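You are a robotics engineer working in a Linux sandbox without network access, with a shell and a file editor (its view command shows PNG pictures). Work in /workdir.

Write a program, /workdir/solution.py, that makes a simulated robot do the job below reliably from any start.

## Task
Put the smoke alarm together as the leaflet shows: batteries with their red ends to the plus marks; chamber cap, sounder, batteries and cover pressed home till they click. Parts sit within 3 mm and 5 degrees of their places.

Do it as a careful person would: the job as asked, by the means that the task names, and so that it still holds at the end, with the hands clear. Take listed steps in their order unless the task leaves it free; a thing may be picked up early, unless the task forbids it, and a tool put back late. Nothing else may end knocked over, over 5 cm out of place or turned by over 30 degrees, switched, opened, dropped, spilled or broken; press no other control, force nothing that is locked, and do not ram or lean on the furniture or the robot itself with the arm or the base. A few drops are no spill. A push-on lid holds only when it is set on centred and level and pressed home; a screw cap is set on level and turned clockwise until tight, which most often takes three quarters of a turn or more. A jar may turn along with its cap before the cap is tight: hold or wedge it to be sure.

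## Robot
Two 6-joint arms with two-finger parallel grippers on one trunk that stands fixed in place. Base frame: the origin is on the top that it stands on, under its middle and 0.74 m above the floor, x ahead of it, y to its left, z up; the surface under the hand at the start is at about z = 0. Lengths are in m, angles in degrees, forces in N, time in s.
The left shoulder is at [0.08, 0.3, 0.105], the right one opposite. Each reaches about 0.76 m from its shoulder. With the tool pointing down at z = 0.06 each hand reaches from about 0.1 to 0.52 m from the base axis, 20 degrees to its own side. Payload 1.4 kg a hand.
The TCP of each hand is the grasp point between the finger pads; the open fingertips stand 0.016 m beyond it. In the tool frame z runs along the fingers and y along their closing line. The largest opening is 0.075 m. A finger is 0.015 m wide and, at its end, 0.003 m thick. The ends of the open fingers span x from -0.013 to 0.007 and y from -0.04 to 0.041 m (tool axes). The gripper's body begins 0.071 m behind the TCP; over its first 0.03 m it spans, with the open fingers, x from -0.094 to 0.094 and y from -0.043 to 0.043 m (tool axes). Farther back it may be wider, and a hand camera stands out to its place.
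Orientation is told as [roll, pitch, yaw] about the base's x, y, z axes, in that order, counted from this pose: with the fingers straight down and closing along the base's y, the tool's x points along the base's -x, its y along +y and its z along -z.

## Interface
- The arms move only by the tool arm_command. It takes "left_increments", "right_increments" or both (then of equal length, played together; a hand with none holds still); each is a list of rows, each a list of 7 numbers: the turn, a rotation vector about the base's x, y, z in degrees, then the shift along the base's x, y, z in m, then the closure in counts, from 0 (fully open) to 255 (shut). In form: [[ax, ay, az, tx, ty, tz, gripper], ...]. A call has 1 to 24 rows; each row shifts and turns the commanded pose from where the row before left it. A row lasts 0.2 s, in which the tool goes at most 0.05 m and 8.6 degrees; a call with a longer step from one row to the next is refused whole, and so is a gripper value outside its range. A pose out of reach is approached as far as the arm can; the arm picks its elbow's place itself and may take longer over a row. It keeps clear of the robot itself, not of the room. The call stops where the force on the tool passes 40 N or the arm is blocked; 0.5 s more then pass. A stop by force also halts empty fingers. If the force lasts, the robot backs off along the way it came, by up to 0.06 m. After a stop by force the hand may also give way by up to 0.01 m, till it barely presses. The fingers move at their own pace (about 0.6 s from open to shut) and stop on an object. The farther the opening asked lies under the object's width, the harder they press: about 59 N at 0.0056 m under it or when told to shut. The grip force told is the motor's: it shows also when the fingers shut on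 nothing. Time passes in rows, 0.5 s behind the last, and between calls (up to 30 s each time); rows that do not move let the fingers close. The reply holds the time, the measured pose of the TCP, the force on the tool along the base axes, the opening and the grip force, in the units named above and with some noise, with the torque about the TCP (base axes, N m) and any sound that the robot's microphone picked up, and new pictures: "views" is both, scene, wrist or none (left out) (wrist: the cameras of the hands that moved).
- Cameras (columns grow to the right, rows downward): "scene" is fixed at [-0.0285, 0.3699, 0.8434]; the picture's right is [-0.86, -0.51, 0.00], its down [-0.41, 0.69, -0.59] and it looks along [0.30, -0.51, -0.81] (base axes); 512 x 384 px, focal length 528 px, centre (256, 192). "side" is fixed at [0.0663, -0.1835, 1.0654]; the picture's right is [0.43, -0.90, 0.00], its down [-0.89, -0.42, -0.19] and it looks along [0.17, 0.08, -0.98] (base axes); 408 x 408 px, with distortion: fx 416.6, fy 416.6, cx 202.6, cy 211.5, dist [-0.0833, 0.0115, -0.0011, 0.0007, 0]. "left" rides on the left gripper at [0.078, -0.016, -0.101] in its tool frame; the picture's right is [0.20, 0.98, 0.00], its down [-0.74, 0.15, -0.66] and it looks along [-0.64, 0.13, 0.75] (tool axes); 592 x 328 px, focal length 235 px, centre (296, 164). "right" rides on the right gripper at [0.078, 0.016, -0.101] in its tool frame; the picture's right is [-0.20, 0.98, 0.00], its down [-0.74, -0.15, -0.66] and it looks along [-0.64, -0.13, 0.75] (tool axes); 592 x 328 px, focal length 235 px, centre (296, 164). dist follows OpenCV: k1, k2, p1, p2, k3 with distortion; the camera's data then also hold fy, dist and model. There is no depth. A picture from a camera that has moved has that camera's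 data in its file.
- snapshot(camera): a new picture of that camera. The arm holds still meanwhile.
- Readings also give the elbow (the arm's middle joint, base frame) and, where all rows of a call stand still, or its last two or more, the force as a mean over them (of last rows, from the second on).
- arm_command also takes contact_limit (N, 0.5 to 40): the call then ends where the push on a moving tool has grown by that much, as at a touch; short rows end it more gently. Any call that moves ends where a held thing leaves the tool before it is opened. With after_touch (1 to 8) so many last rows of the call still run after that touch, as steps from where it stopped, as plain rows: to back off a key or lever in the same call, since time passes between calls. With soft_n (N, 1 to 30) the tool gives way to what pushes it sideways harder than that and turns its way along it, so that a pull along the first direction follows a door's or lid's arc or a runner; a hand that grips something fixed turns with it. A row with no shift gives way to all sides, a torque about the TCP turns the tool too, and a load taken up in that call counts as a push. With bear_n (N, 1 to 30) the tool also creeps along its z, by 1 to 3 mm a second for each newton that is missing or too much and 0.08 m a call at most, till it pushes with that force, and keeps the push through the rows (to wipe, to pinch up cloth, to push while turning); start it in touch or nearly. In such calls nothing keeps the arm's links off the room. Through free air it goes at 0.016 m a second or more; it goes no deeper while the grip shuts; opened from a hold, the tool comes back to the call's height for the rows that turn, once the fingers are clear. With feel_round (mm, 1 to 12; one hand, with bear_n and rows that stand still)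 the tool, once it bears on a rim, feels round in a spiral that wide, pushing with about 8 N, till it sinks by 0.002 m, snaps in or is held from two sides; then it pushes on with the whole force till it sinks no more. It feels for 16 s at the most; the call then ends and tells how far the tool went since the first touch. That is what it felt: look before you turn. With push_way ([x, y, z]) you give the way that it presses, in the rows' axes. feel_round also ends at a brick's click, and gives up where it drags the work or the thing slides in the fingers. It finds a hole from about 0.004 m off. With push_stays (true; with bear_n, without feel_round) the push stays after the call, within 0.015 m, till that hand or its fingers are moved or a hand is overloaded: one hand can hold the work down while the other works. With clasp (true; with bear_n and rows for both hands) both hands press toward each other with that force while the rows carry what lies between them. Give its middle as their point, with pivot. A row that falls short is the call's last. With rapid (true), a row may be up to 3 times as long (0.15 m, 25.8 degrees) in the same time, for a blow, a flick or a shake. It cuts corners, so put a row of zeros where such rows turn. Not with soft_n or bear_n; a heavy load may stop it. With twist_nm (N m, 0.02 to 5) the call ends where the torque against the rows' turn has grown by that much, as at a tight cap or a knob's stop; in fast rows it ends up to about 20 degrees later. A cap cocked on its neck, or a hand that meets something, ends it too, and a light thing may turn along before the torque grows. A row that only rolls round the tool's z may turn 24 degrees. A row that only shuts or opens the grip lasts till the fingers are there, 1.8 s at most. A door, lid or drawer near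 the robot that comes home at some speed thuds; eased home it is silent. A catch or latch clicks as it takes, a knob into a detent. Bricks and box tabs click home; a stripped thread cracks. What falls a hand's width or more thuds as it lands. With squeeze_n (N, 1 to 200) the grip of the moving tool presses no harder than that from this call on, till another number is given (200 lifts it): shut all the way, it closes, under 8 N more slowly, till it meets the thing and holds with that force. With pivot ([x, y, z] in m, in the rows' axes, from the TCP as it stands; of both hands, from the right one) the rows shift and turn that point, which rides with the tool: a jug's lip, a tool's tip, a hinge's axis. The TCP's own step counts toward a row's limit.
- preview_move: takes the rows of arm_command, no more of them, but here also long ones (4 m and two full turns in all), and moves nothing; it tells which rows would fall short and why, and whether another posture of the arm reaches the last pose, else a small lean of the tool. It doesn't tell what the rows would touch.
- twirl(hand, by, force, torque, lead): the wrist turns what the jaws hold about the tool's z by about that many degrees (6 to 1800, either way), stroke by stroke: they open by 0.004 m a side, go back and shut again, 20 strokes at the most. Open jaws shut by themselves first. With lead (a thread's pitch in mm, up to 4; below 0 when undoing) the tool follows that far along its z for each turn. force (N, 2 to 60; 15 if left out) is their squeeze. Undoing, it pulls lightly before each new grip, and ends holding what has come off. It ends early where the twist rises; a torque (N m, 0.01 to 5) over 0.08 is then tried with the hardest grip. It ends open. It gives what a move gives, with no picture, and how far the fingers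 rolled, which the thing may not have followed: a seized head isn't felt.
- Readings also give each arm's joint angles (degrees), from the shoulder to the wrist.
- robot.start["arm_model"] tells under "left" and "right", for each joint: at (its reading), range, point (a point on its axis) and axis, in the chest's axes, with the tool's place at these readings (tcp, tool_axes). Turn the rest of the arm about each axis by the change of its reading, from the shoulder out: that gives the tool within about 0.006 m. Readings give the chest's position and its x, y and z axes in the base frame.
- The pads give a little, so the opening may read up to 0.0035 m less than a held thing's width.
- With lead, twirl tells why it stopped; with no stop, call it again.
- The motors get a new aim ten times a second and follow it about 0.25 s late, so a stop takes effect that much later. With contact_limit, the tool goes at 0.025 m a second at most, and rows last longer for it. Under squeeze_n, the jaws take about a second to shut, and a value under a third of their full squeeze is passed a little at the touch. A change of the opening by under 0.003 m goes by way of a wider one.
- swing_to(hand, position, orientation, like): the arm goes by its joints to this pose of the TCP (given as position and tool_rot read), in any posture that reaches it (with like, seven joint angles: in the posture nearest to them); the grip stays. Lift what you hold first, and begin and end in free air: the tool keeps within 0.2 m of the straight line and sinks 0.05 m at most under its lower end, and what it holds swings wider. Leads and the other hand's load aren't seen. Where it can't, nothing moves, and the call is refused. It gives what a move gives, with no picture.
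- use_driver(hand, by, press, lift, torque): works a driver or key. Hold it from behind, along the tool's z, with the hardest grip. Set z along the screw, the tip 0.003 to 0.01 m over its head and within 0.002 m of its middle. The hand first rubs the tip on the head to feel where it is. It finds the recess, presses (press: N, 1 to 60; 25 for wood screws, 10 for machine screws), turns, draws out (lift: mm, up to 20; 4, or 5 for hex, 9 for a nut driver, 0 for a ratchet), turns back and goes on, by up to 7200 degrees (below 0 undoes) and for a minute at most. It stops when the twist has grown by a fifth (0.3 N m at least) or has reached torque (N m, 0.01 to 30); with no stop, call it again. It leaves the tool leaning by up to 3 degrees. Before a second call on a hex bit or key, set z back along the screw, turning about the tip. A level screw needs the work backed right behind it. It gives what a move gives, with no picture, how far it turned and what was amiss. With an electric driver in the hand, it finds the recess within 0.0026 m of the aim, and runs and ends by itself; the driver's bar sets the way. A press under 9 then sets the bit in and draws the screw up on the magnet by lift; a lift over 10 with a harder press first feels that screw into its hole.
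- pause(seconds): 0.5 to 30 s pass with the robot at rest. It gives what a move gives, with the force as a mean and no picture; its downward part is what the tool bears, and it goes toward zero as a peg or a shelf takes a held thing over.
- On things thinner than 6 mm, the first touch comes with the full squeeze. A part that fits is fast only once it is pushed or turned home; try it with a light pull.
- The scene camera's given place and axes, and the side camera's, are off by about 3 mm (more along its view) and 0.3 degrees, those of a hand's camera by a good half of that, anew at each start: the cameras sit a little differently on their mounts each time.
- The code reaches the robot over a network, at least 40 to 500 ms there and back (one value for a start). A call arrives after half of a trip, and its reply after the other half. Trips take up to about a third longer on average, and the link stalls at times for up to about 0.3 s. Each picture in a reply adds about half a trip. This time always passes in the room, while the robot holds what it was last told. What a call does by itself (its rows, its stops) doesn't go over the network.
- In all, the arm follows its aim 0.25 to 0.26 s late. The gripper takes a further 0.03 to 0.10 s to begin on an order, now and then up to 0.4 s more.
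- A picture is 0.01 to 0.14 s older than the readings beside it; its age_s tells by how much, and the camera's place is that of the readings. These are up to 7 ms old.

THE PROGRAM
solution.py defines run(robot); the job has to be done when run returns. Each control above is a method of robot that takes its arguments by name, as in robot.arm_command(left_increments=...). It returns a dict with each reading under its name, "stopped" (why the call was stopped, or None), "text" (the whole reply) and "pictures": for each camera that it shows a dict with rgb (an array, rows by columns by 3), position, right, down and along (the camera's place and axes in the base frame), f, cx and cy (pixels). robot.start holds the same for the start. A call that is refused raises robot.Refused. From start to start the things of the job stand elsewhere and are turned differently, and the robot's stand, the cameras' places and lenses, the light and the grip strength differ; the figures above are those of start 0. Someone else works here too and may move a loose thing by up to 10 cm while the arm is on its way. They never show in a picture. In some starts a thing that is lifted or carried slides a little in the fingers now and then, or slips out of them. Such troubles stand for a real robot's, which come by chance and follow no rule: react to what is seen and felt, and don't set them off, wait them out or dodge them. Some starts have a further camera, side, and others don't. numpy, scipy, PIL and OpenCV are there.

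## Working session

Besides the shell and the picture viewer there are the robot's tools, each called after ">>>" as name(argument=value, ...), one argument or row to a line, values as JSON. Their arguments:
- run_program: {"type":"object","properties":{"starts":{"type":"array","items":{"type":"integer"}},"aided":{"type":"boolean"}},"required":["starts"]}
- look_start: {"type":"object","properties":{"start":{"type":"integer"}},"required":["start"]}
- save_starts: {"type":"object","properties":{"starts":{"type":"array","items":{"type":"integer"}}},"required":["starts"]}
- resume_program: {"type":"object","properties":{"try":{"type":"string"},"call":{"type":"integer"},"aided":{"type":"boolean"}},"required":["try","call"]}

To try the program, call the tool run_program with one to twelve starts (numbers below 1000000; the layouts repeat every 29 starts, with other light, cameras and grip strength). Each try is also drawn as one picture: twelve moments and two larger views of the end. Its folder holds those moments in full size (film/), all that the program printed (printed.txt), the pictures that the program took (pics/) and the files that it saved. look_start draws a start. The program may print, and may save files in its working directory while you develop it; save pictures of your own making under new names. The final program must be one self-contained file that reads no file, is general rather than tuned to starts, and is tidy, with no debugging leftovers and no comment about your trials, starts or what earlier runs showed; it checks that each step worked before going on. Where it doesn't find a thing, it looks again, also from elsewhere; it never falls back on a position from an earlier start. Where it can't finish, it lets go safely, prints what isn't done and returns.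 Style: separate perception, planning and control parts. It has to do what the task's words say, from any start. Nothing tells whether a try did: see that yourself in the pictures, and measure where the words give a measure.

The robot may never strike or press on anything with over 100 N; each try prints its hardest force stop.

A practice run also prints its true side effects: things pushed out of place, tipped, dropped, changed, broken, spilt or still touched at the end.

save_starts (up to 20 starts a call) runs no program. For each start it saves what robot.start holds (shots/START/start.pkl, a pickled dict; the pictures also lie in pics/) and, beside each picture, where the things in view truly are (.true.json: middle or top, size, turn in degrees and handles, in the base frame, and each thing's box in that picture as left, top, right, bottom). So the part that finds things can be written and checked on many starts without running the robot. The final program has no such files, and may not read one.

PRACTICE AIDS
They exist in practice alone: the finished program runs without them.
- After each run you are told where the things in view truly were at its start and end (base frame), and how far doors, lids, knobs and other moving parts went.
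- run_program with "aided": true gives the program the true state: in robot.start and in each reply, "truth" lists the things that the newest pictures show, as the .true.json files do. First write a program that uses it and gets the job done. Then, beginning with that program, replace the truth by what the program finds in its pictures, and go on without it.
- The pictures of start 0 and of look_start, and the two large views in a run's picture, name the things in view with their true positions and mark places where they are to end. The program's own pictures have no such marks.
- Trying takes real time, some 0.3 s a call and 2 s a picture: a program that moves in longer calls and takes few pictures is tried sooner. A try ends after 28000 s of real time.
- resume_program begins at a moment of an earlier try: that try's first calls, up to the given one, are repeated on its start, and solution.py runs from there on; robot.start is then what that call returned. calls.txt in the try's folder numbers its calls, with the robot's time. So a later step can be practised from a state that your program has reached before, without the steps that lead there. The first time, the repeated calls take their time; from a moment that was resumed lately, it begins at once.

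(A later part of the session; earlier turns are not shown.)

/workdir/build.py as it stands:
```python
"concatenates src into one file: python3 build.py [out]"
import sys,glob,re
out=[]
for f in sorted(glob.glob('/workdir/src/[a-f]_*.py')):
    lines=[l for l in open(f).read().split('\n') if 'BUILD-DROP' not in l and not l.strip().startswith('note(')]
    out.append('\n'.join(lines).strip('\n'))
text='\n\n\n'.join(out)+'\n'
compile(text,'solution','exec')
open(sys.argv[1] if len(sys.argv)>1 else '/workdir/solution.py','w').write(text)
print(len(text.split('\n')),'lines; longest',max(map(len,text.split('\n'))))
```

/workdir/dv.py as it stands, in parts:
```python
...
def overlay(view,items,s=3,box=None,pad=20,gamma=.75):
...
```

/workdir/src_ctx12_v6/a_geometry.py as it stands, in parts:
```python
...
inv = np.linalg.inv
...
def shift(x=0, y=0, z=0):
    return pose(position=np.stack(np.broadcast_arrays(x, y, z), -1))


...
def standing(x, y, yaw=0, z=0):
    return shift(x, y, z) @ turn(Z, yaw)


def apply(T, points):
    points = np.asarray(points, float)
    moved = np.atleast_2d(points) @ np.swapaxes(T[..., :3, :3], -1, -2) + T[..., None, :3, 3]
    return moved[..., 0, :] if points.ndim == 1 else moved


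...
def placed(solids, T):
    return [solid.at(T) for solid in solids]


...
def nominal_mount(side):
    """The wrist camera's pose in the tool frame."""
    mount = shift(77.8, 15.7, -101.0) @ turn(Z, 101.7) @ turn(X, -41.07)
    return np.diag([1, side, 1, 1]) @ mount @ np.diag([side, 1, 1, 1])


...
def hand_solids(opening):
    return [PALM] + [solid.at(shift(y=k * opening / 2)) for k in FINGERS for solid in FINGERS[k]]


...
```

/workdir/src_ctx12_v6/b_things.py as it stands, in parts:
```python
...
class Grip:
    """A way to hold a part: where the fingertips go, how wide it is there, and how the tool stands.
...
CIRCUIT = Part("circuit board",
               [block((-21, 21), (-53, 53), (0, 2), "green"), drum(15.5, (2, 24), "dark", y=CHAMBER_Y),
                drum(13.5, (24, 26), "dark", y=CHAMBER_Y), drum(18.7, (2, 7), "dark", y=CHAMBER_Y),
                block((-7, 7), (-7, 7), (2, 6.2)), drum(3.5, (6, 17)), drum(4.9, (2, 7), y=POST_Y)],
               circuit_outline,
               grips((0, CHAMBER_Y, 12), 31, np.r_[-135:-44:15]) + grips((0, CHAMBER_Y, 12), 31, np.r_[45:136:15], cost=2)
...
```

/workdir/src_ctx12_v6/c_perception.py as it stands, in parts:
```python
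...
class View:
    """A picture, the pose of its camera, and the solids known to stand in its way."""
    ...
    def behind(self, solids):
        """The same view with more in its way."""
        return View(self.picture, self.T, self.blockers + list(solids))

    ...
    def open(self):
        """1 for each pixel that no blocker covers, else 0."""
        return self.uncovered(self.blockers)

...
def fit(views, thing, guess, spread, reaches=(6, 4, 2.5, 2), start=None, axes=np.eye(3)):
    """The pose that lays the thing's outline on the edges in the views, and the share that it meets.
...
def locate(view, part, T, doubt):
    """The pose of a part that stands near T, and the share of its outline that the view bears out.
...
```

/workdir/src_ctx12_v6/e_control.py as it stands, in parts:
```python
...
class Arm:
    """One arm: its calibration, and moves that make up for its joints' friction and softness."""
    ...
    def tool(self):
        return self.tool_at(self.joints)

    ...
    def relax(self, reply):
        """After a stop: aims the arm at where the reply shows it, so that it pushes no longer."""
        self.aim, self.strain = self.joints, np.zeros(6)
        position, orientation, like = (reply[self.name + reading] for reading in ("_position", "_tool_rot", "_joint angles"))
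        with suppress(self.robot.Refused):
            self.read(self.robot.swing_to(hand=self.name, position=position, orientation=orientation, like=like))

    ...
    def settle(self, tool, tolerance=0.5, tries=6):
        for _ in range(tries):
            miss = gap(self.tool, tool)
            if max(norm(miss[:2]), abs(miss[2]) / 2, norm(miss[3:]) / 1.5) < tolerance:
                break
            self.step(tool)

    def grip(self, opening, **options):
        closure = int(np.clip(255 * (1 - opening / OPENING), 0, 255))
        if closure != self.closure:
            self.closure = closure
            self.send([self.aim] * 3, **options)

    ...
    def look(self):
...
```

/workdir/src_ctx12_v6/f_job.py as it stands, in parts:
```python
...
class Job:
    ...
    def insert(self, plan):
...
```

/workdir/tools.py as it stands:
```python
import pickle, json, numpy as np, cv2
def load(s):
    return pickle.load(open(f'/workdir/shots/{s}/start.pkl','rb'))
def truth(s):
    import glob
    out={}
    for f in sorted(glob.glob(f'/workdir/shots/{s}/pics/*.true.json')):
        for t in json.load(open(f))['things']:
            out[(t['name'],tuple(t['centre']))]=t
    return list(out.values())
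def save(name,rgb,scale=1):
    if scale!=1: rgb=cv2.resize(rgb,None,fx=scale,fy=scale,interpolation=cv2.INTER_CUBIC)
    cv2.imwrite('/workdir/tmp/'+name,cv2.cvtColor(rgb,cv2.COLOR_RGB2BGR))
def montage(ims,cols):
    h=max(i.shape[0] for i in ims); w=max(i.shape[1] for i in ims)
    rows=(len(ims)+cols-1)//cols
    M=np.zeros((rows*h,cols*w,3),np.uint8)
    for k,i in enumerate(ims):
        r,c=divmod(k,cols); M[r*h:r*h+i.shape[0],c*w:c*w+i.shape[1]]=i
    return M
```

>>> run_program(
  starts=[479,480,481,482,483,484,485,486,487,488,489,490],
)

```text
start 479: the program ran to its end; ended at 631 s after 417 calls; force stops 0; side effects: none; picture: runs/057_start479/film.png
truly, at the start (base frame, m): circuit board middle [0.365, 0.168, 0.013], turned 13.0 degrees; insect screen middle [0.186, -0.04, 0.005], turned 63.0 degrees; red test plunger middle [0.161, 0.198, 0.022], turned -174.0 degrees; chamber cap middle [0.173, 0.025, 0.006], turned 165.0 degrees; sounder middle [0.438, 0.264, 0.008], turned 59.0 degrees; blue battery middle [0.127, -0.108, 0.007], turned 122.0 degrees; blue battery middle [0.36, -0.296, 0.007], turned 170.0 degrees; alarm cover middle [0.392, -0.472, 0.027], turned 28.0 degrees; battery rest middle [0.265, -0.275, 0.006], turned -90.0 degrees; leaflet middle [0.591, -0.068, 0.133], turned -95.0 degrees
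truly, at the end (base frame, m): circuit board middle [0.321, -0.091, 0.043], turned -90.0 degrees; insect screen middle [0.321, -0.123, 0.042], turned 76.0 degrees; red test plunger middle [0.32, -0.091, 0.058], turned 120.0 degrees; chamber cap middle [0.321, -0.123, 0.053], turned 119.0 degrees; sounder middle [0.321, -0.059, 0.04], turned -46.0 degrees; blue battery middle [0.276, -0.09, 0.037], turned -91.0 degrees; blue battery middle [0.364, -0.09, 0.037], turned -90.0 degrees; alarm cover middle [0.32, -0.09, 0.049], turned 118.0 degrees; battery rest middle [0.265, -0.275, 0.006], turned -90.0 degrees
Setback: there is no room for the hand at the plunger.
The smoke alarm is assembled.

start 480: the program ran to its end; ended at 590 s after 393 calls; force stops 0; side effects: none; picture: runs/057_start480/film.png
truly, at the start (base frame, m): circuit board middle [0.568, 0.076, 0.013], turned 92.0 degrees; insect screen middle [0.18, -0.169, 0.005], turned -58.0 degrees; red test plunger middle [0.264, -0.044, 0.022], turned 19.0 degrees; chamber cap middle [0.333, 0.042, 0.006], turned 63.0 degrees; sounder middle [0.338, 0.185, 0.008], turned -124.0 degrees; blue battery middle [0.193, -0.328, 0.007], turned 91.0 degrees; blue battery middle [0.391, -0.441, 0.007], turned -73.0 degrees; alarm cover middle [0.348, -0.592, 0.027], turned -20.0 degrees; leaflet middle [0.579, -0.287, 0.133], turned -87.0 degrees; battery rest middle [0.265, -0.375, 0.006], turned -90.0 degrees
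truly, at the end (base frame, m): circuit board middle [0.321, -0.19, 0.043], turned -90.0 degrees; insect screen middle [0.321, -0.223, 0.042], turned -45.0 degrees; red test plunger middle [0.32, -0.19, 0.058], turned 50.0 degrees; sounder middle [0.321, -0.158, 0.04], turned 132.0 degrees; blue battery middle [0.364, -0.19, 0.037], turned -90.0 degrees; blue battery middle [0.276, -0.19, 0.037], turned -91.0 degrees; alarm cover middle [0.32, -0.19, 0.049], turned 85.0 degrees; battery rest middle [0.265, -0.375, 0.006], turned -90.0 degrees; leaflet middle [0.579, -0.287, 0.133], turned -87.0 degrees
Setback: the hand missed the circuit board.
Setback: the circuit board lies otherwise than thought.
The smoke alarm is assembled.

start 481: the program ran to its end; ended at 602 s after 400 calls; force stops 0; side effects: none; picture: runs/057_start481/film.png
truly, at the start (base frame, m): circuit board middle [0.239, 0.163, 0.013], turned 124.0 degrees; insect screen middle [0.444, -0.072, 0.005], turned 49.0 degrees; red test plunger middle [0.392, -0.004, 0.022], turned -136.0 degrees; chamber cap middle [0.379, 0.238, 0.006], turned -56.0 degrees; sounder middle [0.308, -0.013, 0.008], turned -71.0 degrees; blue battery middle [0.133, -0.308, 0.007], turned 94.0 degrees; blue battery middle [0.162, -0.134, 0.007], turned 124.0 degrees; alarm cover middle [0.531, -0.474, 0.027], turned -123.0 degrees; battery rest middle [0.265, -0.375, 0.006], turned -90.0 degrees; leaflet middle [0.604, -0.141, 0.133], turned -86.0 degrees
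truly, at the end (base frame, m): insect screen middle [0.321, -0.223, 0.042], turned 33.0 degrees; red test plunger middle [0.32, -0.19, 0.058], turned -106.0 degrees; chamber cap middle [0.321, -0.223, 0.053], turned -176.0 degrees; sounder middle [0.321, -0.159, 0.04], turned -85.0 degrees; blue battery middle [0.276, -0.19, 0.037], turned -91.0 degrees; blue battery middle [0.364, -0.19, 0.037], turned -91.0 degrees; alarm cover middle [0.32, -0.19, 0.049], turned -153.0 degrees; battery rest middle [0.265, -0.375, 0.006], turned -90.0 degrees
The smoke alarm is assembled.

start 482: the program ran to its end; ended at 590 s after 372 calls; force stops 0; side effects: none; picture: runs/057_start482/film.png
truly, at the start (base frame, m): circuit board middle [0.241, 0.243, 0.013], turned 26.0 degrees; insect screen middle [0.162, -0.148, 0.005], turned 81.0 degrees; red test plunger middle [0.334, 0.175, 0.022], turned 151.0 degrees; chamber cap middle [0.4, 0.097, 0.006], turned 179.0 degrees; sounder middle [0.09, -0.008, 0.008], turned 122.0 degrees; blue battery middle [0.166, -0.035, 0.007], turned -118.0 degrees; blue battery middle [0.135, -0.229, 0.007], turned -145.0 degrees; alarm cover middle [0.271, -0.44, 0.027], turned 14.0 degrees; battery rest middle [0.265, -0.275, 0.006], turned -90.0 degrees; leaflet middle [0.624, -0.071, 0.133], turned -88.0 degrees
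truly, at the end (base frame, m): circuit board middle [0.321, -0.09, 0.043], turned -90.0 degrees; insect screen middle [0.321, -0.122, 0.042], turned 80.0 degrees; red test plunger middle [0.32, -0.09, 0.058], turned -29.0 degrees; chamber cap middle [0.321, -0.122, 0.053], turned 165.0 degrees; sounder middle [0.321, -0.058, 0.04], turned -162.0 degrees; blue battery middle [0.364, -0.09, 0.037], turned -90.0 degrees; blue battery middle [0.276, -0.09, 0.037], turned -90.0 degrees; alarm cover middle [0.32, -0.09, 0.049], turned 104.0 degrees; battery rest middle [0.265, -0.275, 0.006], turned -90.0 degrees
The smoke alarm is assembled.

start 483: the program ran to its end; ended at 592 s after 362 calls; force stops 0; side effects: none; picture: runs/057_start483/film.png
truly, at the start (base frame, m): circuit board middle [0.146, 0.194, 0.013], turned -146.0 degrees; insect screen middle [0.45, -0.123, 0.005], turned 99.0 degrees; red test plunger middle [0.178, -0.179, 0.022], turned 37.0 degrees; chamber cap middle [0.45, -0.004, 0.006], turned 114.0 degrees; sounder middle [0.287, 0.046, 0.008], turned -14.0 degrees; blue battery middle [0.45, -0.194, 0.007], turned -27.0 degrees; blue battery middle [0.331, -0.407, 0.007], turned -179.0 degrees; alarm cover middle [0.198, -0.528, 0.027], turned 115.0 degrees; battery rest middle [0.265, -0.325, 0.006], turned -90.0 degrees; leaflet middle [0.595, -0.207, 0.133], turned -88.0 degrees
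truly, at the end (base frame, m): circuit board middle [0.321, -0.141, 0.043], turned -90.0 degrees; insect screen middle [0.322, -0.172, 0.042], turned 24.0 degrees; red test plunger middle [0.32, -0.141, 0.058], turned 65.0 degrees; chamber cap middle [0.321, -0.173, 0.053], turned -5.0 degrees; sounder middle [0.321, -0.109, 0.04], turned -28.0 degrees; blue battery middle [0.364, -0.14, 0.037], turned -90.0 degrees; blue battery middle [0.276, -0.14, 0.037], turned -90.0 degrees; alarm cover middle [0.32, -0.14, 0.049], turned -124.0 degrees; battery rest middle [0.265, -0.325, 0.006], turned -90.0 degrees; leaflet middle [0.595, -0.207, 0.133], turned -88.0 degrees
Setback: there is no free way for the right arm.
The smoke alarm is assembled.

start 484: the program ran to its end; ended at 512 s after 337 calls; force stops 0; side effects: none; picture: runs/057_start484/film.png
truly, at the start (base frame, m): circuit board middle [0.184, 0.497, 0.013], turned -13.0 degrees; insect screen middle [0.38, 0.492, 0.005], turned 24.0 degrees; red test plunger middle [0.263, 0.356, 0.022], turned -156.0 degrees; chamber cap middle [0.176, 0.22, 0.006], turned 33.0 degrees; sounder middle [0.286, 0.545, 0.008], turned -167.0 degrees; blue battery middle [0.372, -0.036, 0.011], turned -115.0 degrees; blue battery middle [0.149, 0.024, 0.007], turned 140.0 degrees; alarm cover middle [0.224, -0.164, 0.027], turned 102.0 degrees; leaflet middle [0.551, 0.267, 0.133], turned -87.0 degrees; battery rest middle [0.371, 0.019, 0.006], turned -114.0 degrees
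truly, at the end (base frame, m): circuit board middle [0.319, 0.21, 0.043], turned -90.0 degrees; red test plunger middle [0.319, 0.21, 0.058], turned 99.0 degrees; chamber cap middle [0.319, 0.178, 0.053], turned 19.0 degrees; sounder middle [0.319, 0.242, 0.04], turned 179.0 degrees; blue battery middle [0.276, 0.21, 0.037], turned -90.0 degrees; alarm cover middle [0.32, 0.21, 0.049], turned 132.0 degrees; leaflet middle [0.551, 0.267, 0.133], turned -87.0 degrees; white pizza box lid flap middle [0.21, -0.682, 0.002], turned to 0.0 degrees (shut 90.0, open 0.0); battery rest middle [0.371, 0.02, 0.006], turned -114.0 degrees
truly, parts that move: white pizza box lid flap turns from 90 (shut) to 0 (open) degrees: 0 at the start, 0 to 0 on the way, 0 at the end
The smoke alarm is assembled.

start 485: the program ran to its end; ended at 675 s after 416 calls; force stops 0; side effects: none; picture: runs/057_start485/film.png
truly, at the start (base frame, m): circuit board middle [0.146, 0.169, 0.013], turned 123.0 degrees; insect screen middle [0.322, 0.193, 0.005], turned -92.0 degrees; red test plunger middle [0.443, -0.143, 0.022], turned -121.0 degrees; chamber cap middle [0.438, 0.217, 0.006], turned 59.0 degrees; sounder middle [0.328, 0.095, 0.008], turned -26.0 degrees; blue battery middle [0.106, -0.046, 0.007], turned -110.0 degrees; blue battery middle [0.209, -0.385, 0.007], turned -41.0 degrees; alarm cover middle [0.443, -0.474, 0.027], turned 36.0 degrees; battery rest middle [0.265, -0.275, 0.006], turned -90.0 degrees; leaflet middle [0.608, -0.108, 0.133], turned -85.0 degrees
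truly, at the end (base frame, m): circuit board middle [0.321, -0.091, 0.043], turned -90.0 degrees; insect screen middle [0.321, -0.123, 0.042], turned 73.0 degrees; red test plunger middle [0.321, -0.091, 0.058], turned -105.0 degrees; chamber cap middle [0.321, -0.123, 0.053], turned -30.0 degrees; sounder middle [0.321, -0.059, 0.04], turned -146.0 degrees; blue battery middle [0.364, -0.09, 0.037], turned -90.0 degrees; blue battery middle [0.276, -0.09, 0.038], turned -90.0 degrees; alarm cover middle [0.32, -0.09, 0.049], turned -144.0 degrees; battery rest middle [0.265, -0.275, 0.006], turned -90.0 degrees
The smoke alarm is assembled.

start 486: the program ran to its end; ended at 508 s after 304 calls; force stops 0; side effects: none; picture: runs/057_start486/film.png
truly, at the start (base frame, m): circuit board middle [0.372, 0.02, 0.013], turned -47.0 degrees; insect screen middle [0.123, -0.125, 0.005], turned -135.0 degrees; red test plunger middle [0.468, -0.251, 0.022], turned 135.0 degrees; chamber cap middle [0.435, -0.095, 0.006], turned 68.0 degrees; sounder middle [0.363, 0.171, 0.008], turned 173.0 degrees; blue battery middle [0.213, -0.026, 0.007], turned -165.0 degrees; blue battery middle [0.19, -0.418, 0.007], turned -105.0 degrees; alarm cover middle [0.348, -0.537, 0.027], turned 20.0 degrees; battery rest middle [0.265, -0.375, 0.006], turned -90.0 degrees; leaflet middle [0.621, -0.069, 0.133], turned -89.0 degrees
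truly, at the end (base frame, m): circuit board middle [0.319, -0.191, 0.043], turned -90.0 degrees; insect screen middle [0.32, -0.222, 0.042], turned -150.0 degrees; red test plunger middle [0.319, -0.191, 0.058], turned 150.0 degrees; chamber cap middle [0.319, -0.223, 0.053], turned 53.0 degrees; sounder middle [0.32, -0.159, 0.04], turned -67.0 degrees; blue battery middle [0.276, -0.19, 0.037], turned -89.0 degrees; alarm cover middle [0.32, -0.19, 0.049], turned 125.0 degrees; battery rest middle [0.265, -0.375, 0.006], turned -90.0 degrees
The smoke alarm is assembled.

start 487: the program ran to its end; ended at 463 s after 317 calls; force stops 0; side effects: none; picture: runs/057_start487/film.png
truly, at the start (base frame, m): circuit board middle [0.064, -0.152, 0.013], turned -73.0 degrees; insect screen middle [0.464, 0.055, 0.005], turned 71.0 degrees; red test plunger middle [0.1, 0.056, 0.022], turned 21.0 degrees; chamber cap middle [0.314, -0.085, 0.006], turned 51.0 degrees; sounder middle [0.301, 0.055, 0.008], turned -112.0 degrees; blue battery middle [0.182, -0.091, 0.007], turned -170.0 degrees; blue battery middle [0.141, -0.52, 0.007], turned -115.0 degrees; alarm cover middle [0.298, -0.62, 0.027], turned -118.0 degrees; leaflet middle [0.585, -0.225, 0.133], turned -82.0 degrees; battery rest middle [0.265, -0.425, 0.006], turned -90.0 degrees
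truly, at the end (base frame, m): circuit board middle [0.321, -0.241, 0.043], turned -90.0 degrees; insect screen middle [0.321, -0.273, 0.042], turned -34.0 degrees; red test plunger middle [0.32, -0.241, 0.058], turned 1.0 degrees; chamber cap middle [0.321, -0.273, 0.053], turned 22.0 degrees; alarm cover middle [0.32, -0.24, 0.049], turned -52.0 degrees; battery rest middle [0.265, -0.425, 0.006], turned -90.0 degrees; leaflet middle [0.585, -0.225, 0.133], turned -82.0 degrees
Setback: the cover slipped out of the fingers.
The smoke alarm is assembled.

start 488: the program ran to its end; ended at 567 s after 373 calls; force stops 0; side effects: none; picture: runs/057_start488/film.png
truly, at the start (base frame, m): circuit board middle [0.227, 0.155, 0.013], turned -34.0 degrees; insect screen middle [0.398, 0.091, 0.005], turned 43.0 degrees; red test plunger middle [0.331, 0.16, 0.022], turned 16.0 degrees; chamber cap middle [0.418, 0.275, 0.006], turned -41.0 degrees; sounder middle [0.444, -0.017, 0.008], turned -58.0 degrees; blue battery middle [0.405, -0.239, 0.007], turned -23.0 degrees; blue battery middle [0.438, -0.163, 0.007], turned 38.0 degrees; alarm cover middle [0.19, -0.514, 0.027], turned -9.0 degrees; battery rest middle [0.265, -0.275, 0.006], turned -90.0 degrees; leaflet middle [0.598, -0.074, 0.133], turned -84.0 degrees
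truly, at the end (base frame, m): circuit board middle [0.321, -0.09, 0.043], turned -90.0 degrees; insect screen middle [0.322, -0.122, 0.042], turned -62.0 degrees; red test plunger middle [0.32, -0.09, 0.058], turned 165.0 degrees; chamber cap middle [0.321, -0.122, 0.053], turned -162.0 degrees; sounder middle [0.321, -0.058, 0.04], turned 61.0 degrees; blue battery middle [0.364, -0.09, 0.037], turned -90.0 degrees; blue battery middle [0.276, -0.09, 0.038], turned -90.0 degrees; alarm cover middle [0.32, -0.09, 0.049], turned 112.0 degrees; battery rest middle [0.265, -0.275, 0.006], turned -90.0 degrees
Setback: the circuit board lies otherwise than thought.
The smoke alarm is assembled.

start 489: the program ran to its end; ended at 679 s after 356 calls; force stops 0; side effects: none; picture: runs/057_start489/film.png
truly, at the start (base frame, m): circuit board middle [0.181, 0.184, 0.013], turned -10.0 degrees; insect screen middle [0.09, -0.034, 0.005], turned -92.0 degrees; red test plunger middle [0.105, -0.111, 0.022], turned 139.0 degrees; chamber cap middle [0.153, -0.17, 0.006], turned 112.0 degrees; sounder middle [0.305, -0.008, 0.008], turned -19.0 degrees; blue battery middle [0.356, -0.494, 0.007], turned 14.0 degrees; blue battery middle [0.421, -0.475, 0.007], turned -60.0 degrees; alarm cover middle [0.266, -0.632, 0.027], turned -90.0 degrees; battery rest middle [0.265, -0.425, 0.006], turned -90.0 degrees; leaflet middle [0.623, -0.183, 0.133], turned -88.0 degrees
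truly, at the end (base frame, m): circuit board middle [0.321, -0.24, 0.043], turned -90.0 degrees; insect screen middle [0.321, -0.272, 0.042], turned -106.0 degrees; red test plunger middle [0.32, -0.24, 0.058], turned 142.0 degrees; chamber cap middle [0.321, -0.272, 0.053], turned 97.0 degrees; sounder middle [0.321, -0.208, 0.04], turned -33.0 degrees; blue battery middle [0.276, -0.24, 0.037], turned -90.0 degrees; blue battery middle [0.364, -0.24, 0.037], turned -90.0 degrees; alarm cover middle [0.32, -0.24, 0.049], turned 31.0 degrees; battery rest middle [0.265, -0.425, 0.006], turned -90.0 degrees
Setback: there is no room for the hand at the circuit board.
Setback: there is no room for the hand at the insect screen.
The smoke alarm is assembled.

start 490: the program ran to its end; ended at 576 s after 339 calls; force stops 0; side effects: none; picture: runs/057_start490/film.png
truly, at the start (base frame, m): circuit board middle [0.189, 0.417, 0.013], turned 86.0 degrees; insect screen middle [0.317, 0.401, 0.005], turned 105.0 degrees; red test plunger middle [0.409, 0.572, 0.022], turned -89.0 degrees; chamber cap middle [0.192, 0.587, 0.006], turned -168.0 degrees; sounder middle [0.251, 0.463, 0.008], turned -40.0 degrees; blue battery middle [0.371, -0.231, 0.007], turned -173.0 degrees; blue battery middle [0.068, 0.084, 0.007], turned -36.0 degrees; alarm cover middle [0.427, -0.065, 0.027], turned -4.0 degrees; battery rest middle [0.265, 0.025, 0.006], turned -90.0 degrees
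truly, at the end (base frame, m): circuit board middle [0.32, 0.209, 0.043], turned -90.0 degrees; insect screen middle [0.32, 0.177, 0.042], turned 29.0 degrees; red test plunger middle [0.319, 0.209, 0.058], turned 90.0 degrees; chamber cap middle [0.32, 0.177, 0.053], turned 87.0 degrees; sounder middle [0.32, 0.241, 0.04], turned -55.0 degrees; blue battery middle [0.276, 0.21, 0.037], turned -90.0 degrees; blue battery middle [0.364, 0.21, 0.037], turned -90.0 degrees; alarm cover middle [0.32, 0.21, 0.049], turned -19.0 degrees; battery rest middle [0.265, 0.025, 0.006], turned -90.0 degrees; white pizza box lid flap middle [0.21, -0.682, 0.002], turned to 0.0 degrees (shut 90.0, open 0.0)
truly, parts that move: white pizza box lid flap turns from 90 (shut) to 0 (open) degrees: 0 at the start, 0 to 0 on the way, 0 at the end
The smoke alarm is assembled.
```

```bash
cd /workdir; python3 inner.py 057; ls runs/057_start480/pics | grep -E "(left|right).png" | head -22 | tr '\n' ' '; cat inner.py | head -20
```

```text
000_left.png 000_right.png 008_right.png 012_right.png 017_right.png 021_right.png 028_left.png 032_left.png 035_left.png 040_left.png 047_left.png 049_left.png 052_left.png 067_left.png 078_right.png 080_right.png 083_right.png 093_right.png 098_right.png 112_right.png 114_right.png 116_right.png "last close view of the open alarm in each try of a run -> tmp/b.png"
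import glob,json,sys,numpy as np
from PIL import Image,ImageDraw
ims=[]
for d in sorted(glob.glob(f'/workdir/runs/{sys.argv[1]}_start*')):
    F=sorted((f for f in glob.glob(d+'/pics/*.png') if f.endswith(('left.png','right.png'))),key=lambda f:int(f.split('/')[-1].split('_')[0]))
    best=None
    for f in F[::-1]:
        a=np.array(Image.open(f).convert('RGB')).astype(int)[40:300,150:450]
        blue=((a[...,2]>a[...,0]+35)&(a[...,2]>a[...,1]+15)).sum()
        if blue>1200: best=f;break
    im=Image.open(best).convert('RGB').crop((96,0,496,328));ImageDraw.Draw(im).text((3,3),d[-3:]+' '+best.split('/')[-1],fill=(255,255,0));ims.append(np.array(im))
while len(ims)%4: ims.append(0*ims[0])
Image.fromarray(np.vstack([np.hstack(ims[k:k+4]) for k in range(0,len(ims),4)])).save('/workdir/tmp/b.png')
```

View /workdir/tmp/b.png

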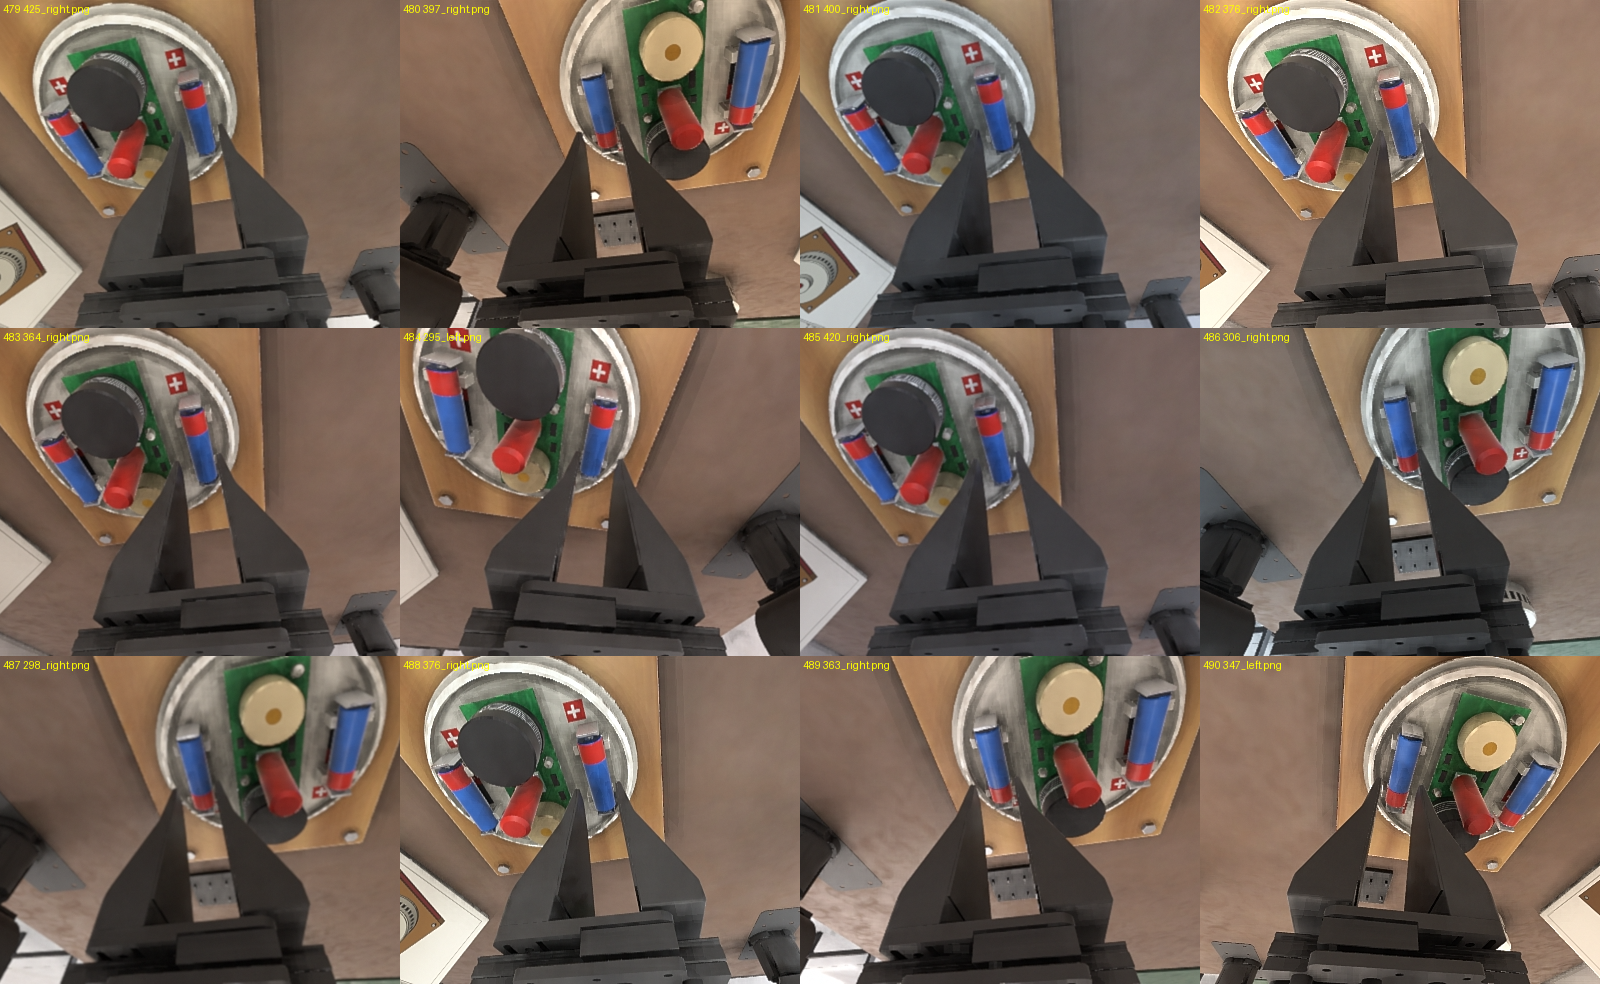

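```bash
cd /workdir && python3 - <<'E'
import cv2,glob,numpy as np
from tools import montage
P='runs/057_start480/pics/'
ims=[]
for n in ('047_left','052_left','067_left','078_right','083_right','093_right','098_right','112_right','116_right'):
    i=cv2.imread(P+n+'.png');cv2.putText(i,n,(5,20),0,.6,(0,255,255),2);ims.append(i)
cv2.imwrite('tmp/a.png',montage(ims,3))
E
sed -n 30,75p runs/057_start480/calls.txt | awk '{printf "%s:%s:%s ", $1,$2,substr($4,1,4)}'; ls runs/057_start480/pics | grep png | sed -n 1,40p | tr '\n' ' '
```

```text
30:65.6:arm_ 31:67.7:arm_ 32:68.5:arm_ 33:76.6:arm_ 34:76.8:prev 35:82.2:arm_ 36:83.0:arm_ 37:83.7:arm_ 38:86.0:arm_ 39:86.8:arm_ 40:89.1:arm_ 41:89.9:arm_ 42:91.0:arm_ 43:92.0:arm_ 44:93.6:arm_ 45:94.5:arm_ 46:96.2:arm_ 47:97.2:arm_ 48:99.0:arm_ 49:100.3:paus 50:101.9:arm_ 51:106.8:prev 52:112.0:arm_ 53:112.8:arm_ 54:114.6:paus 55:118.6:prev 56:122.6:arm_ 57:124.0:arm_ 58:124.4:prev 59:129.8:arm_ 60:131.9:arm_ 61:132.7:arm_ 62:135.5:arm_ 63:136.4:arm_ 64:137.8:arm_ 65:138.5:arm_ 66:139.6:arm_ 67:141.2:arm_ 68:143.2:arm_ 69:144.1:arm_ 70:145.1:arm_ 71:146.7:arm_ 72:148.1:arm_ 73:149.9:arm_ 74:150.8:arm_ 75:151.7:prev 000_left.png 000_right.png 000_scene.png 000_side.png 003_scene.png 004_side.png 008_right.png 012_right.png 017_right.png 021_right.png 028_left.png 032_left.png 035_left.png 040_left.png 047_left.png 049_left.png 052_left.png 067_left.png 078_right.png 080_right.png 083_right.png 093_right.png 098_right.png 112_right.png 114_right.png 116_right.png 122_right.png 127_right.png 129_right.png 136_right.png 140_right.png 144_right.png 147_right.png 149_right.png 152_right.png 156_right.png 158_right.png 172_right.png 175_right.png 180_right.png 
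```

View /workdir/tmp/a.png

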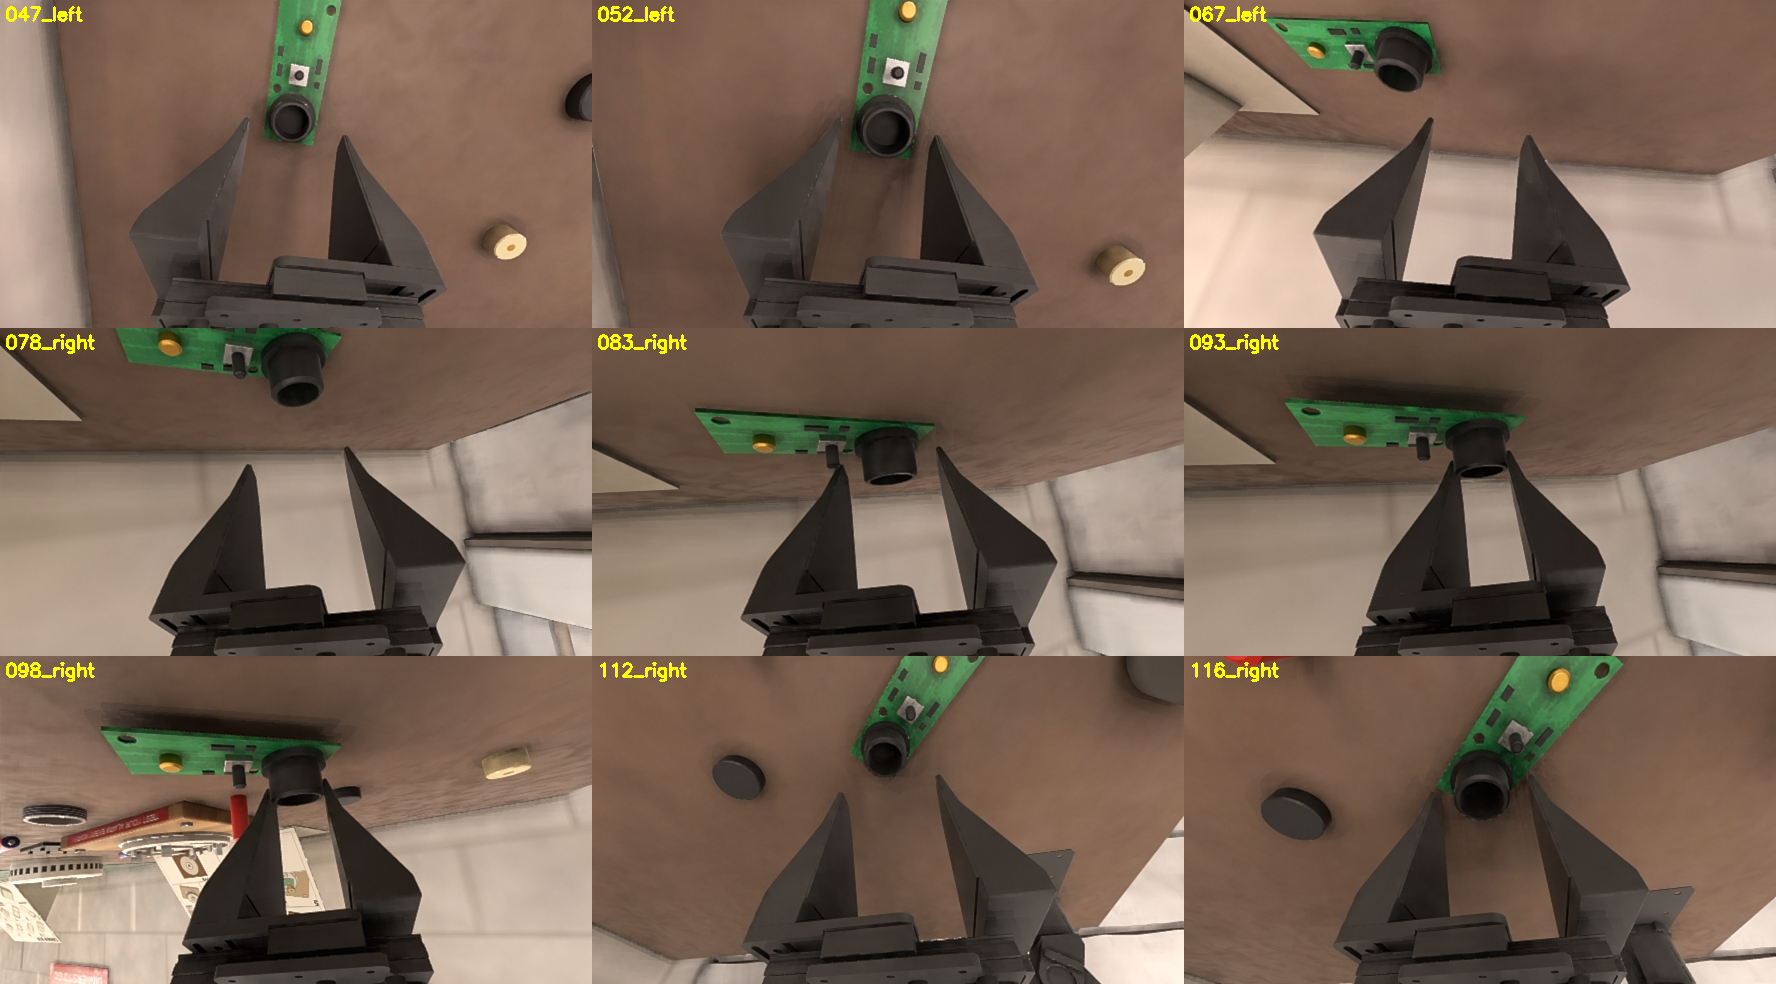

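```bash
cd /workdir && cat > solution.py <<'E'
import pickle
def run(robot):
    s=robot.start
    d=robot.snapshot(camera='left')
    print({k:v for k,v in s.items() if k.startswith('left_')},[(t['centre'],t.get('yaw'),t['tilt']) for t in d.get('truth',[]) if t['name']=='circuit board'])
E
cp solution.py tmp/peek.py; for d in runs/*; do s=${d##*start}; if [ $((s%29)) = 16 ]; then echo $d; grep -h -m2 "PLAN" $d/dev.txt 2>/dev/null | cut -c1-150; grep -h Setback $d/printed.txt | head -3; fi; done
```

```text
runs/025_start16
25 t=94 cpu=60 PLAN left circuit board RELAY from [249. 268.   0.] to [-140.  210.    0.] merit 12.1 open 55 tips [  0. -32.  12.] cost 6.0
57 t=166 cpu=66 PLAN right circuit board final from [-140.  210.    0.] to [ 0. -0. 31.] merit 21.0 open 55 tips [  0. -32.  12.] cost 0.0
runs/032_start335
32 t=83 cpu=36 PLAN left circuit board RELAY from [249. 264.   0.] to [-140.  210.    0.] merit 10.9 open 55 tips [  0. -32.  18.] cost 11.0
61 t=145 cpu=40 PLAN right circuit board final from [-140.  210.    0.] to [-0.  0. 31.] merit 20.9 open 55 tips [  0. -32.  12.] cost 0.0
Setback: the cover seems to be out of reach.
runs/040_start364
runs/057_start480
Setback: the hand missed the circuit board.
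Setback: the circuit board lies otherwise than thought.
```

>>> resume_program(
  try="057_start480",
  call=48,
  aided=true,
)

```text
start 480: the program ran to its end; ended at 99 s after 1 calls; force stops 0; side effects: none; picture: runs/058_start480/film.png
truly, at the start (base frame, m): circuit board middle [0.568, 0.076, 0.013], turned 92.0 degrees; insect screen middle [0.18, -0.169, 0.005], turned -58.0 degrees; red test plunger middle [0.264, -0.044, 0.022], turned 19.0 degrees; chamber cap middle [0.333, 0.042, 0.006], turned 63.0 degrees; sounder middle [0.338, 0.185, 0.008], turned -124.0 degrees; blue battery middle [0.193, -0.328, 0.007], turned 91.0 degrees; blue battery middle [0.391, -0.441, 0.007], turned -73.0 degrees; alarm cover middle [0.348, -0.592, 0.027], turned -20.0 degrees; leaflet middle [0.579, -0.287, 0.133], turned -87.0 degrees; battery rest middle [0.265, -0.375, 0.006], turned -90.0 degrees
truly, at the end (base frame, m): circuit board middle [0.569, 0.023, 0.013], turned 91.0 degrees; insect screen middle [0.18, -0.169, 0.005], turned -58.0 degrees; red test plunger middle [0.264, -0.044, 0.022], turned 19.0 degrees; chamber cap middle [0.333, 0.042, 0.006], turned 63.0 degrees; sounder middle [0.338, 0.185, 0.008], turned -124.0 degrees; blue battery middle [0.193, -0.328, 0.007], turned 91.0 degrees; blue battery middle [0.391, -0.441, 0.007], turned -73.0 degrees; alarm cover middle [0.348, -0.592, 0.027], turned -20.0 degrees; battery rest middle [0.265, -0.375, 0.006], turned -90.0 degrees; leaflet middle [0.579, -0.287, 0.133], turned -87.0 degrees
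{'left_position': [0.5653, 0.1158, 0.0234], 'left_tool_rot': [-0.1, 19.3, 91.1], 'left_wrist_force': [-3.5, -0.5, -1.4], 'left_mean force': [-1.17, 0.0, -0.87], 'left_ft_torque': [-0.03, -0.01, -0.01], 'left_opening': 0.0001, 'left_finger_force': 40.7, 'left_joint angles': [9.9, 62.1, 0.0, 39.1, 74.8, 71.1, 101.7], 'left_elbow': [0.3111, 0.2578, 0.2299]} [([0.569, 0.023, 0.013], 91.0, 0)]
```

>>> resume_program(
  try="057_start480",
  call=47,
  aided=true,
)

```text
start 480: the program ran to its end; ended at 97 s after 1 calls; force stops 0; side effects: none; picture: runs/059_start480/film.png
truly, at the start (base frame, m): circuit board middle [0.568, 0.076, 0.013], turned 92.0 degrees; insect screen middle [0.18, -0.169, 0.005], turned -58.0 degrees; red test plunger middle [0.264, -0.044, 0.022], turned 19.0 degrees; chamber cap middle [0.333, 0.042, 0.006], turned 63.0 degrees; sounder middle [0.338, 0.185, 0.008], turned -124.0 degrees; blue battery middle [0.193, -0.328, 0.007], turned 91.0 degrees; blue battery middle [0.391, -0.441, 0.007], turned -73.0 degrees; alarm cover middle [0.348, -0.592, 0.027], turned -20.0 degrees; leaflet middle [0.579, -0.287, 0.133], turned -87.0 degrees; battery rest middle [0.265, -0.375, 0.006], turned -90.0 degrees
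truly, at the end (base frame, m): circuit board middle [0.568, 0.076, 0.013], turned 92.0 degrees; insect screen middle [0.18, -0.169, 0.005], turned -58.0 degrees; red test plunger middle [0.264, -0.044, 0.022], turned 19.0 degrees; chamber cap middle [0.333, 0.042, 0.006], turned 63.0 degrees; sounder middle [0.338, 0.185, 0.008], turned -124.0 degrees; blue battery middle [0.193, -0.328, 0.007], turned 91.0 degrees; blue battery middle [0.391, -0.441, 0.007], turned -73.0 degrees; alarm cover middle [0.348, -0.592, 0.027], turned -20.0 degrees; battery rest middle [0.265, -0.375, 0.006], turned -90.0 degrees; leaflet middle [0.579, -0.287, 0.133], turned -87.0 degrees
{'left_position': [0.5667, 0.1149, 0.0253], 'left_tool_rot': [-0.5, 19.4, 90.8], 'left_wrist_force': [3.8, -1.4, 0.2], 'left_ft_torque': [-0.02, 0.01, -0.04], 'left_opening': 0.0551, 'left_finger_force': 0.0, 'left_joint angles': [10.0, 62.5, 0.0, 37.9, 75.3, 71.1, 101.6], 'left_elbow': [0.3107, 0.2575, 0.2264]} [([0.568, 0.076, 0.013], 92.0, 0)]
```

```bash
cd /workdir && python3 build.py; cat > u5.py <<'E'
from devrun import *
from PIL import Image
ims=[]
for f in ['runs/057_start480/pics/049_left','runs/057_start480/pics/052_left',sorted(glob.glob('runs/059_start480/pics/*left.png'))[-1][:-4]]:
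    j=json.load(open(f+'.json'));j['rgb']=np.array(Image.open(f+'.png').convert('RGB'))
    for a,b in (('position','pos'),('along','forward'),('f','fx')):
        if a not in j and b in j: j[a]=j[b]
    v=View(j);tool=v.T@inv(nominal_mount(-1));v=v.behind(placed(hand_solids(55),tool))
    T,sh=locate(v,CIRCUIT,standing(568,76,182),15)
    T,sh=fit([v],CIRCUIT,T,(8,8,8,4,4,4))
    g=apply(inv(T)@tool,(3,0,16));print(f[-20:],'share %.2f'%sh,'tips in board',g,'tool z',(inv(T)@tool)[:3,2],'board',T[:3,3],'tool',tool[:3,3])
    ims.append(overlay(v,[(CIRCUIT,T)],3,(210,20,390,200)))
save('a.png',np.hstack(ims))
E
python3 u5.py || cat runs/057_start480/pics/049_left.json
```

```text
2068 lines; longest 131
art480/pics/049_left share 0.89 tips in board [  1.03 -32.56  28.61] tool z [-0.04  0.35 -0.94] board [568.95  74.24  -0.6 ] tool [566.01 114.94  42.14]
art480/pics/052_left share 0.87 tips in board [  0.81 -32.49  18.29] tool z [-0.01  0.35 -0.94] board [567.79  73.8   -1.64] tool [565.92 114.42  30.85]
art480/pics/061_left share 0.87 tips in board [ -0.38 -33.23  11.46] tool z [ 0.    0.34 -0.94] board [567.57  73.21  -1.07] tool [567.02 114.5   24.79]
```

View /workdir/tmp/a.png

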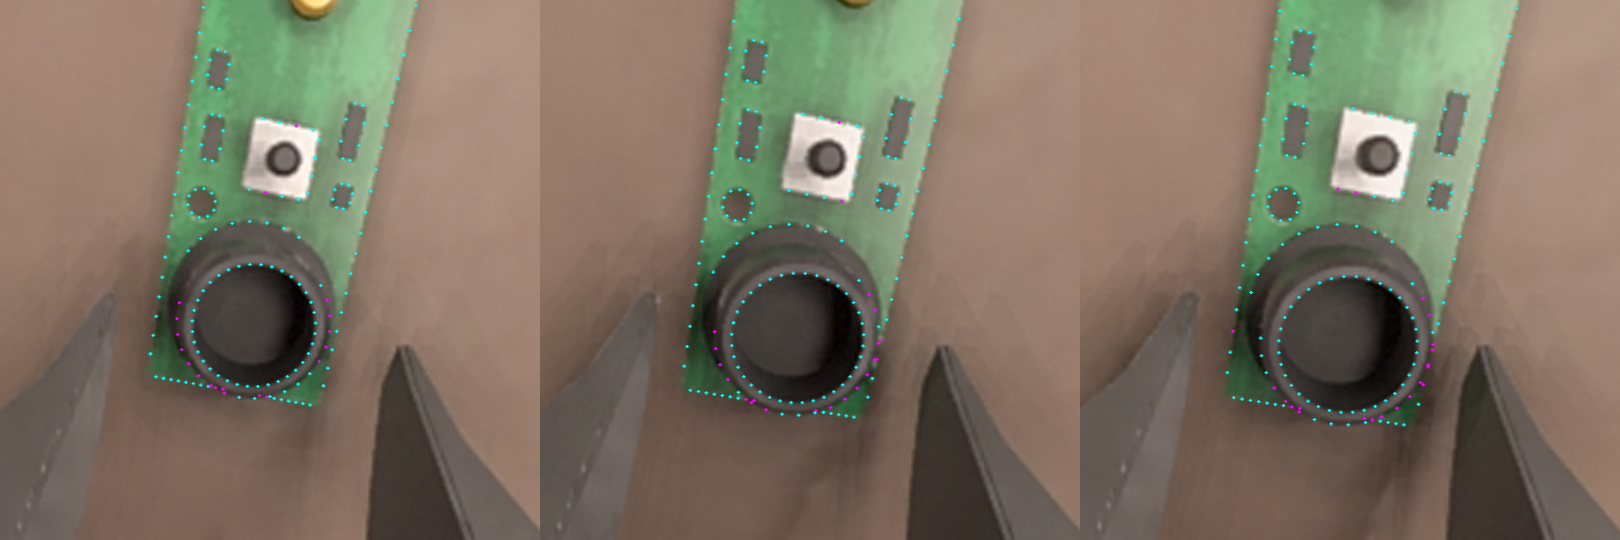

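```bash
cd /workdir && grep -c "hand missed" runs/*/printed.txt | grep -v ":0"; cat > solution.py <<'E'
def run(robot):
    def show(tag,s):
        d=robot.snapshot(camera='left')
        print(tag,s['left_position'],s['left_opening'],[(t['centre'],t.get('yaw'),t['tilt']) for t in d.get('truth',[]) if t['name']=='circuit board'])
        return s['left_opening']>0.02
    robot.pause(seconds=1)
    for k in range(4):
        if not show('closed',robot.arm_command(left_increments=[[0]*6+[255]]*3)): break
        robot.arm_command(left_increments=[[0]*6+[68]]*3)
E
```

```text
runs/054_start471/printed.txt:1
runs/057_start480/printed.txt:1
```

>>> resume_program(
  try="057_start480",
  call=47,
  aided=true,
)

```text
start 480: the program ran to its end; ended at 101 s after 3 calls; force stops 0; side effects: none; picture: runs/060_start480/film.png
truly, at the start (base frame, m): circuit board middle [0.568, 0.076, 0.013], turned 92.0 degrees; insect screen middle [0.18, -0.169, 0.005], turned -58.0 degrees; red test plunger middle [0.264, -0.044, 0.022], turned 19.0 degrees; chamber cap middle [0.333, 0.042, 0.006], turned 63.0 degrees; sounder middle [0.338, 0.185, 0.008], turned -124.0 degrees; blue battery middle [0.193, -0.328, 0.007], turned 91.0 degrees; blue battery middle [0.391, -0.441, 0.007], turned -73.0 degrees; alarm cover middle [0.348, -0.592, 0.027], turned -20.0 degrees; leaflet middle [0.579, -0.287, 0.133], turned -87.0 degrees; battery rest middle [0.265, -0.375, 0.006], turned -90.0 degrees
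truly, at the end (base frame, m): circuit board middle [0.57, 0.027, 0.013], turned 93.0 degrees; insect screen middle [0.18, -0.169, 0.005], turned -58.0 degrees; red test plunger middle [0.264, -0.044, 0.022], turned 19.0 degrees; chamber cap middle [0.333, 0.042, 0.006], turned 63.0 degrees; sounder middle [0.338, 0.185, 0.008], turned -124.0 degrees; blue battery middle [0.193, -0.328, 0.007], turned 91.0 degrees; blue battery middle [0.391, -0.441, 0.007], turned -73.0 degrees; alarm cover middle [0.348, -0.592, 0.027], turned -20.0 degrees; battery rest middle [0.265, -0.375, 0.006], turned -90.0 degrees; leaflet middle [0.579, -0.287, 0.133], turned -87.0 degrees
closed [0.5656, 0.1154, 0.0249] 0.0001 [([0.57, 0.027, 0.013], 93.0, 0)]
```

```bash
cd /workdir && cat > solution.py <<'E'
import sys,os; sys.path.insert(0,'/workdir')
from devrun import *
def run(robot):
    arm=Arm(robot,'left');arm.closure=68;arm.relax(robot.start)
    T=standing(567.6,73.2,182,-1)
    def see():
        nonlocal T
        v=arm.look();T,sh=locate(v,CIRCUIT,T,4);return apply(inv(T)@arm.tool,(3,0,16))
    g=Grip((0,-32,12),31,90,20)
    for f in (4,7,10,3,2,1,0,-1,-2):
        see();arm.settle(T@shift(y=f)@g.T,0.6,4);p=see()
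        arm.grip(0);o=arm.opening
        print(f,(p+(0,32,0)).round(1),'opening %.1f'%o,(see()+(0,32,0)).round(1) if o>20 else '')
        if o<20: break
        arm.grip(55)
E
```

```text
(no output)
```

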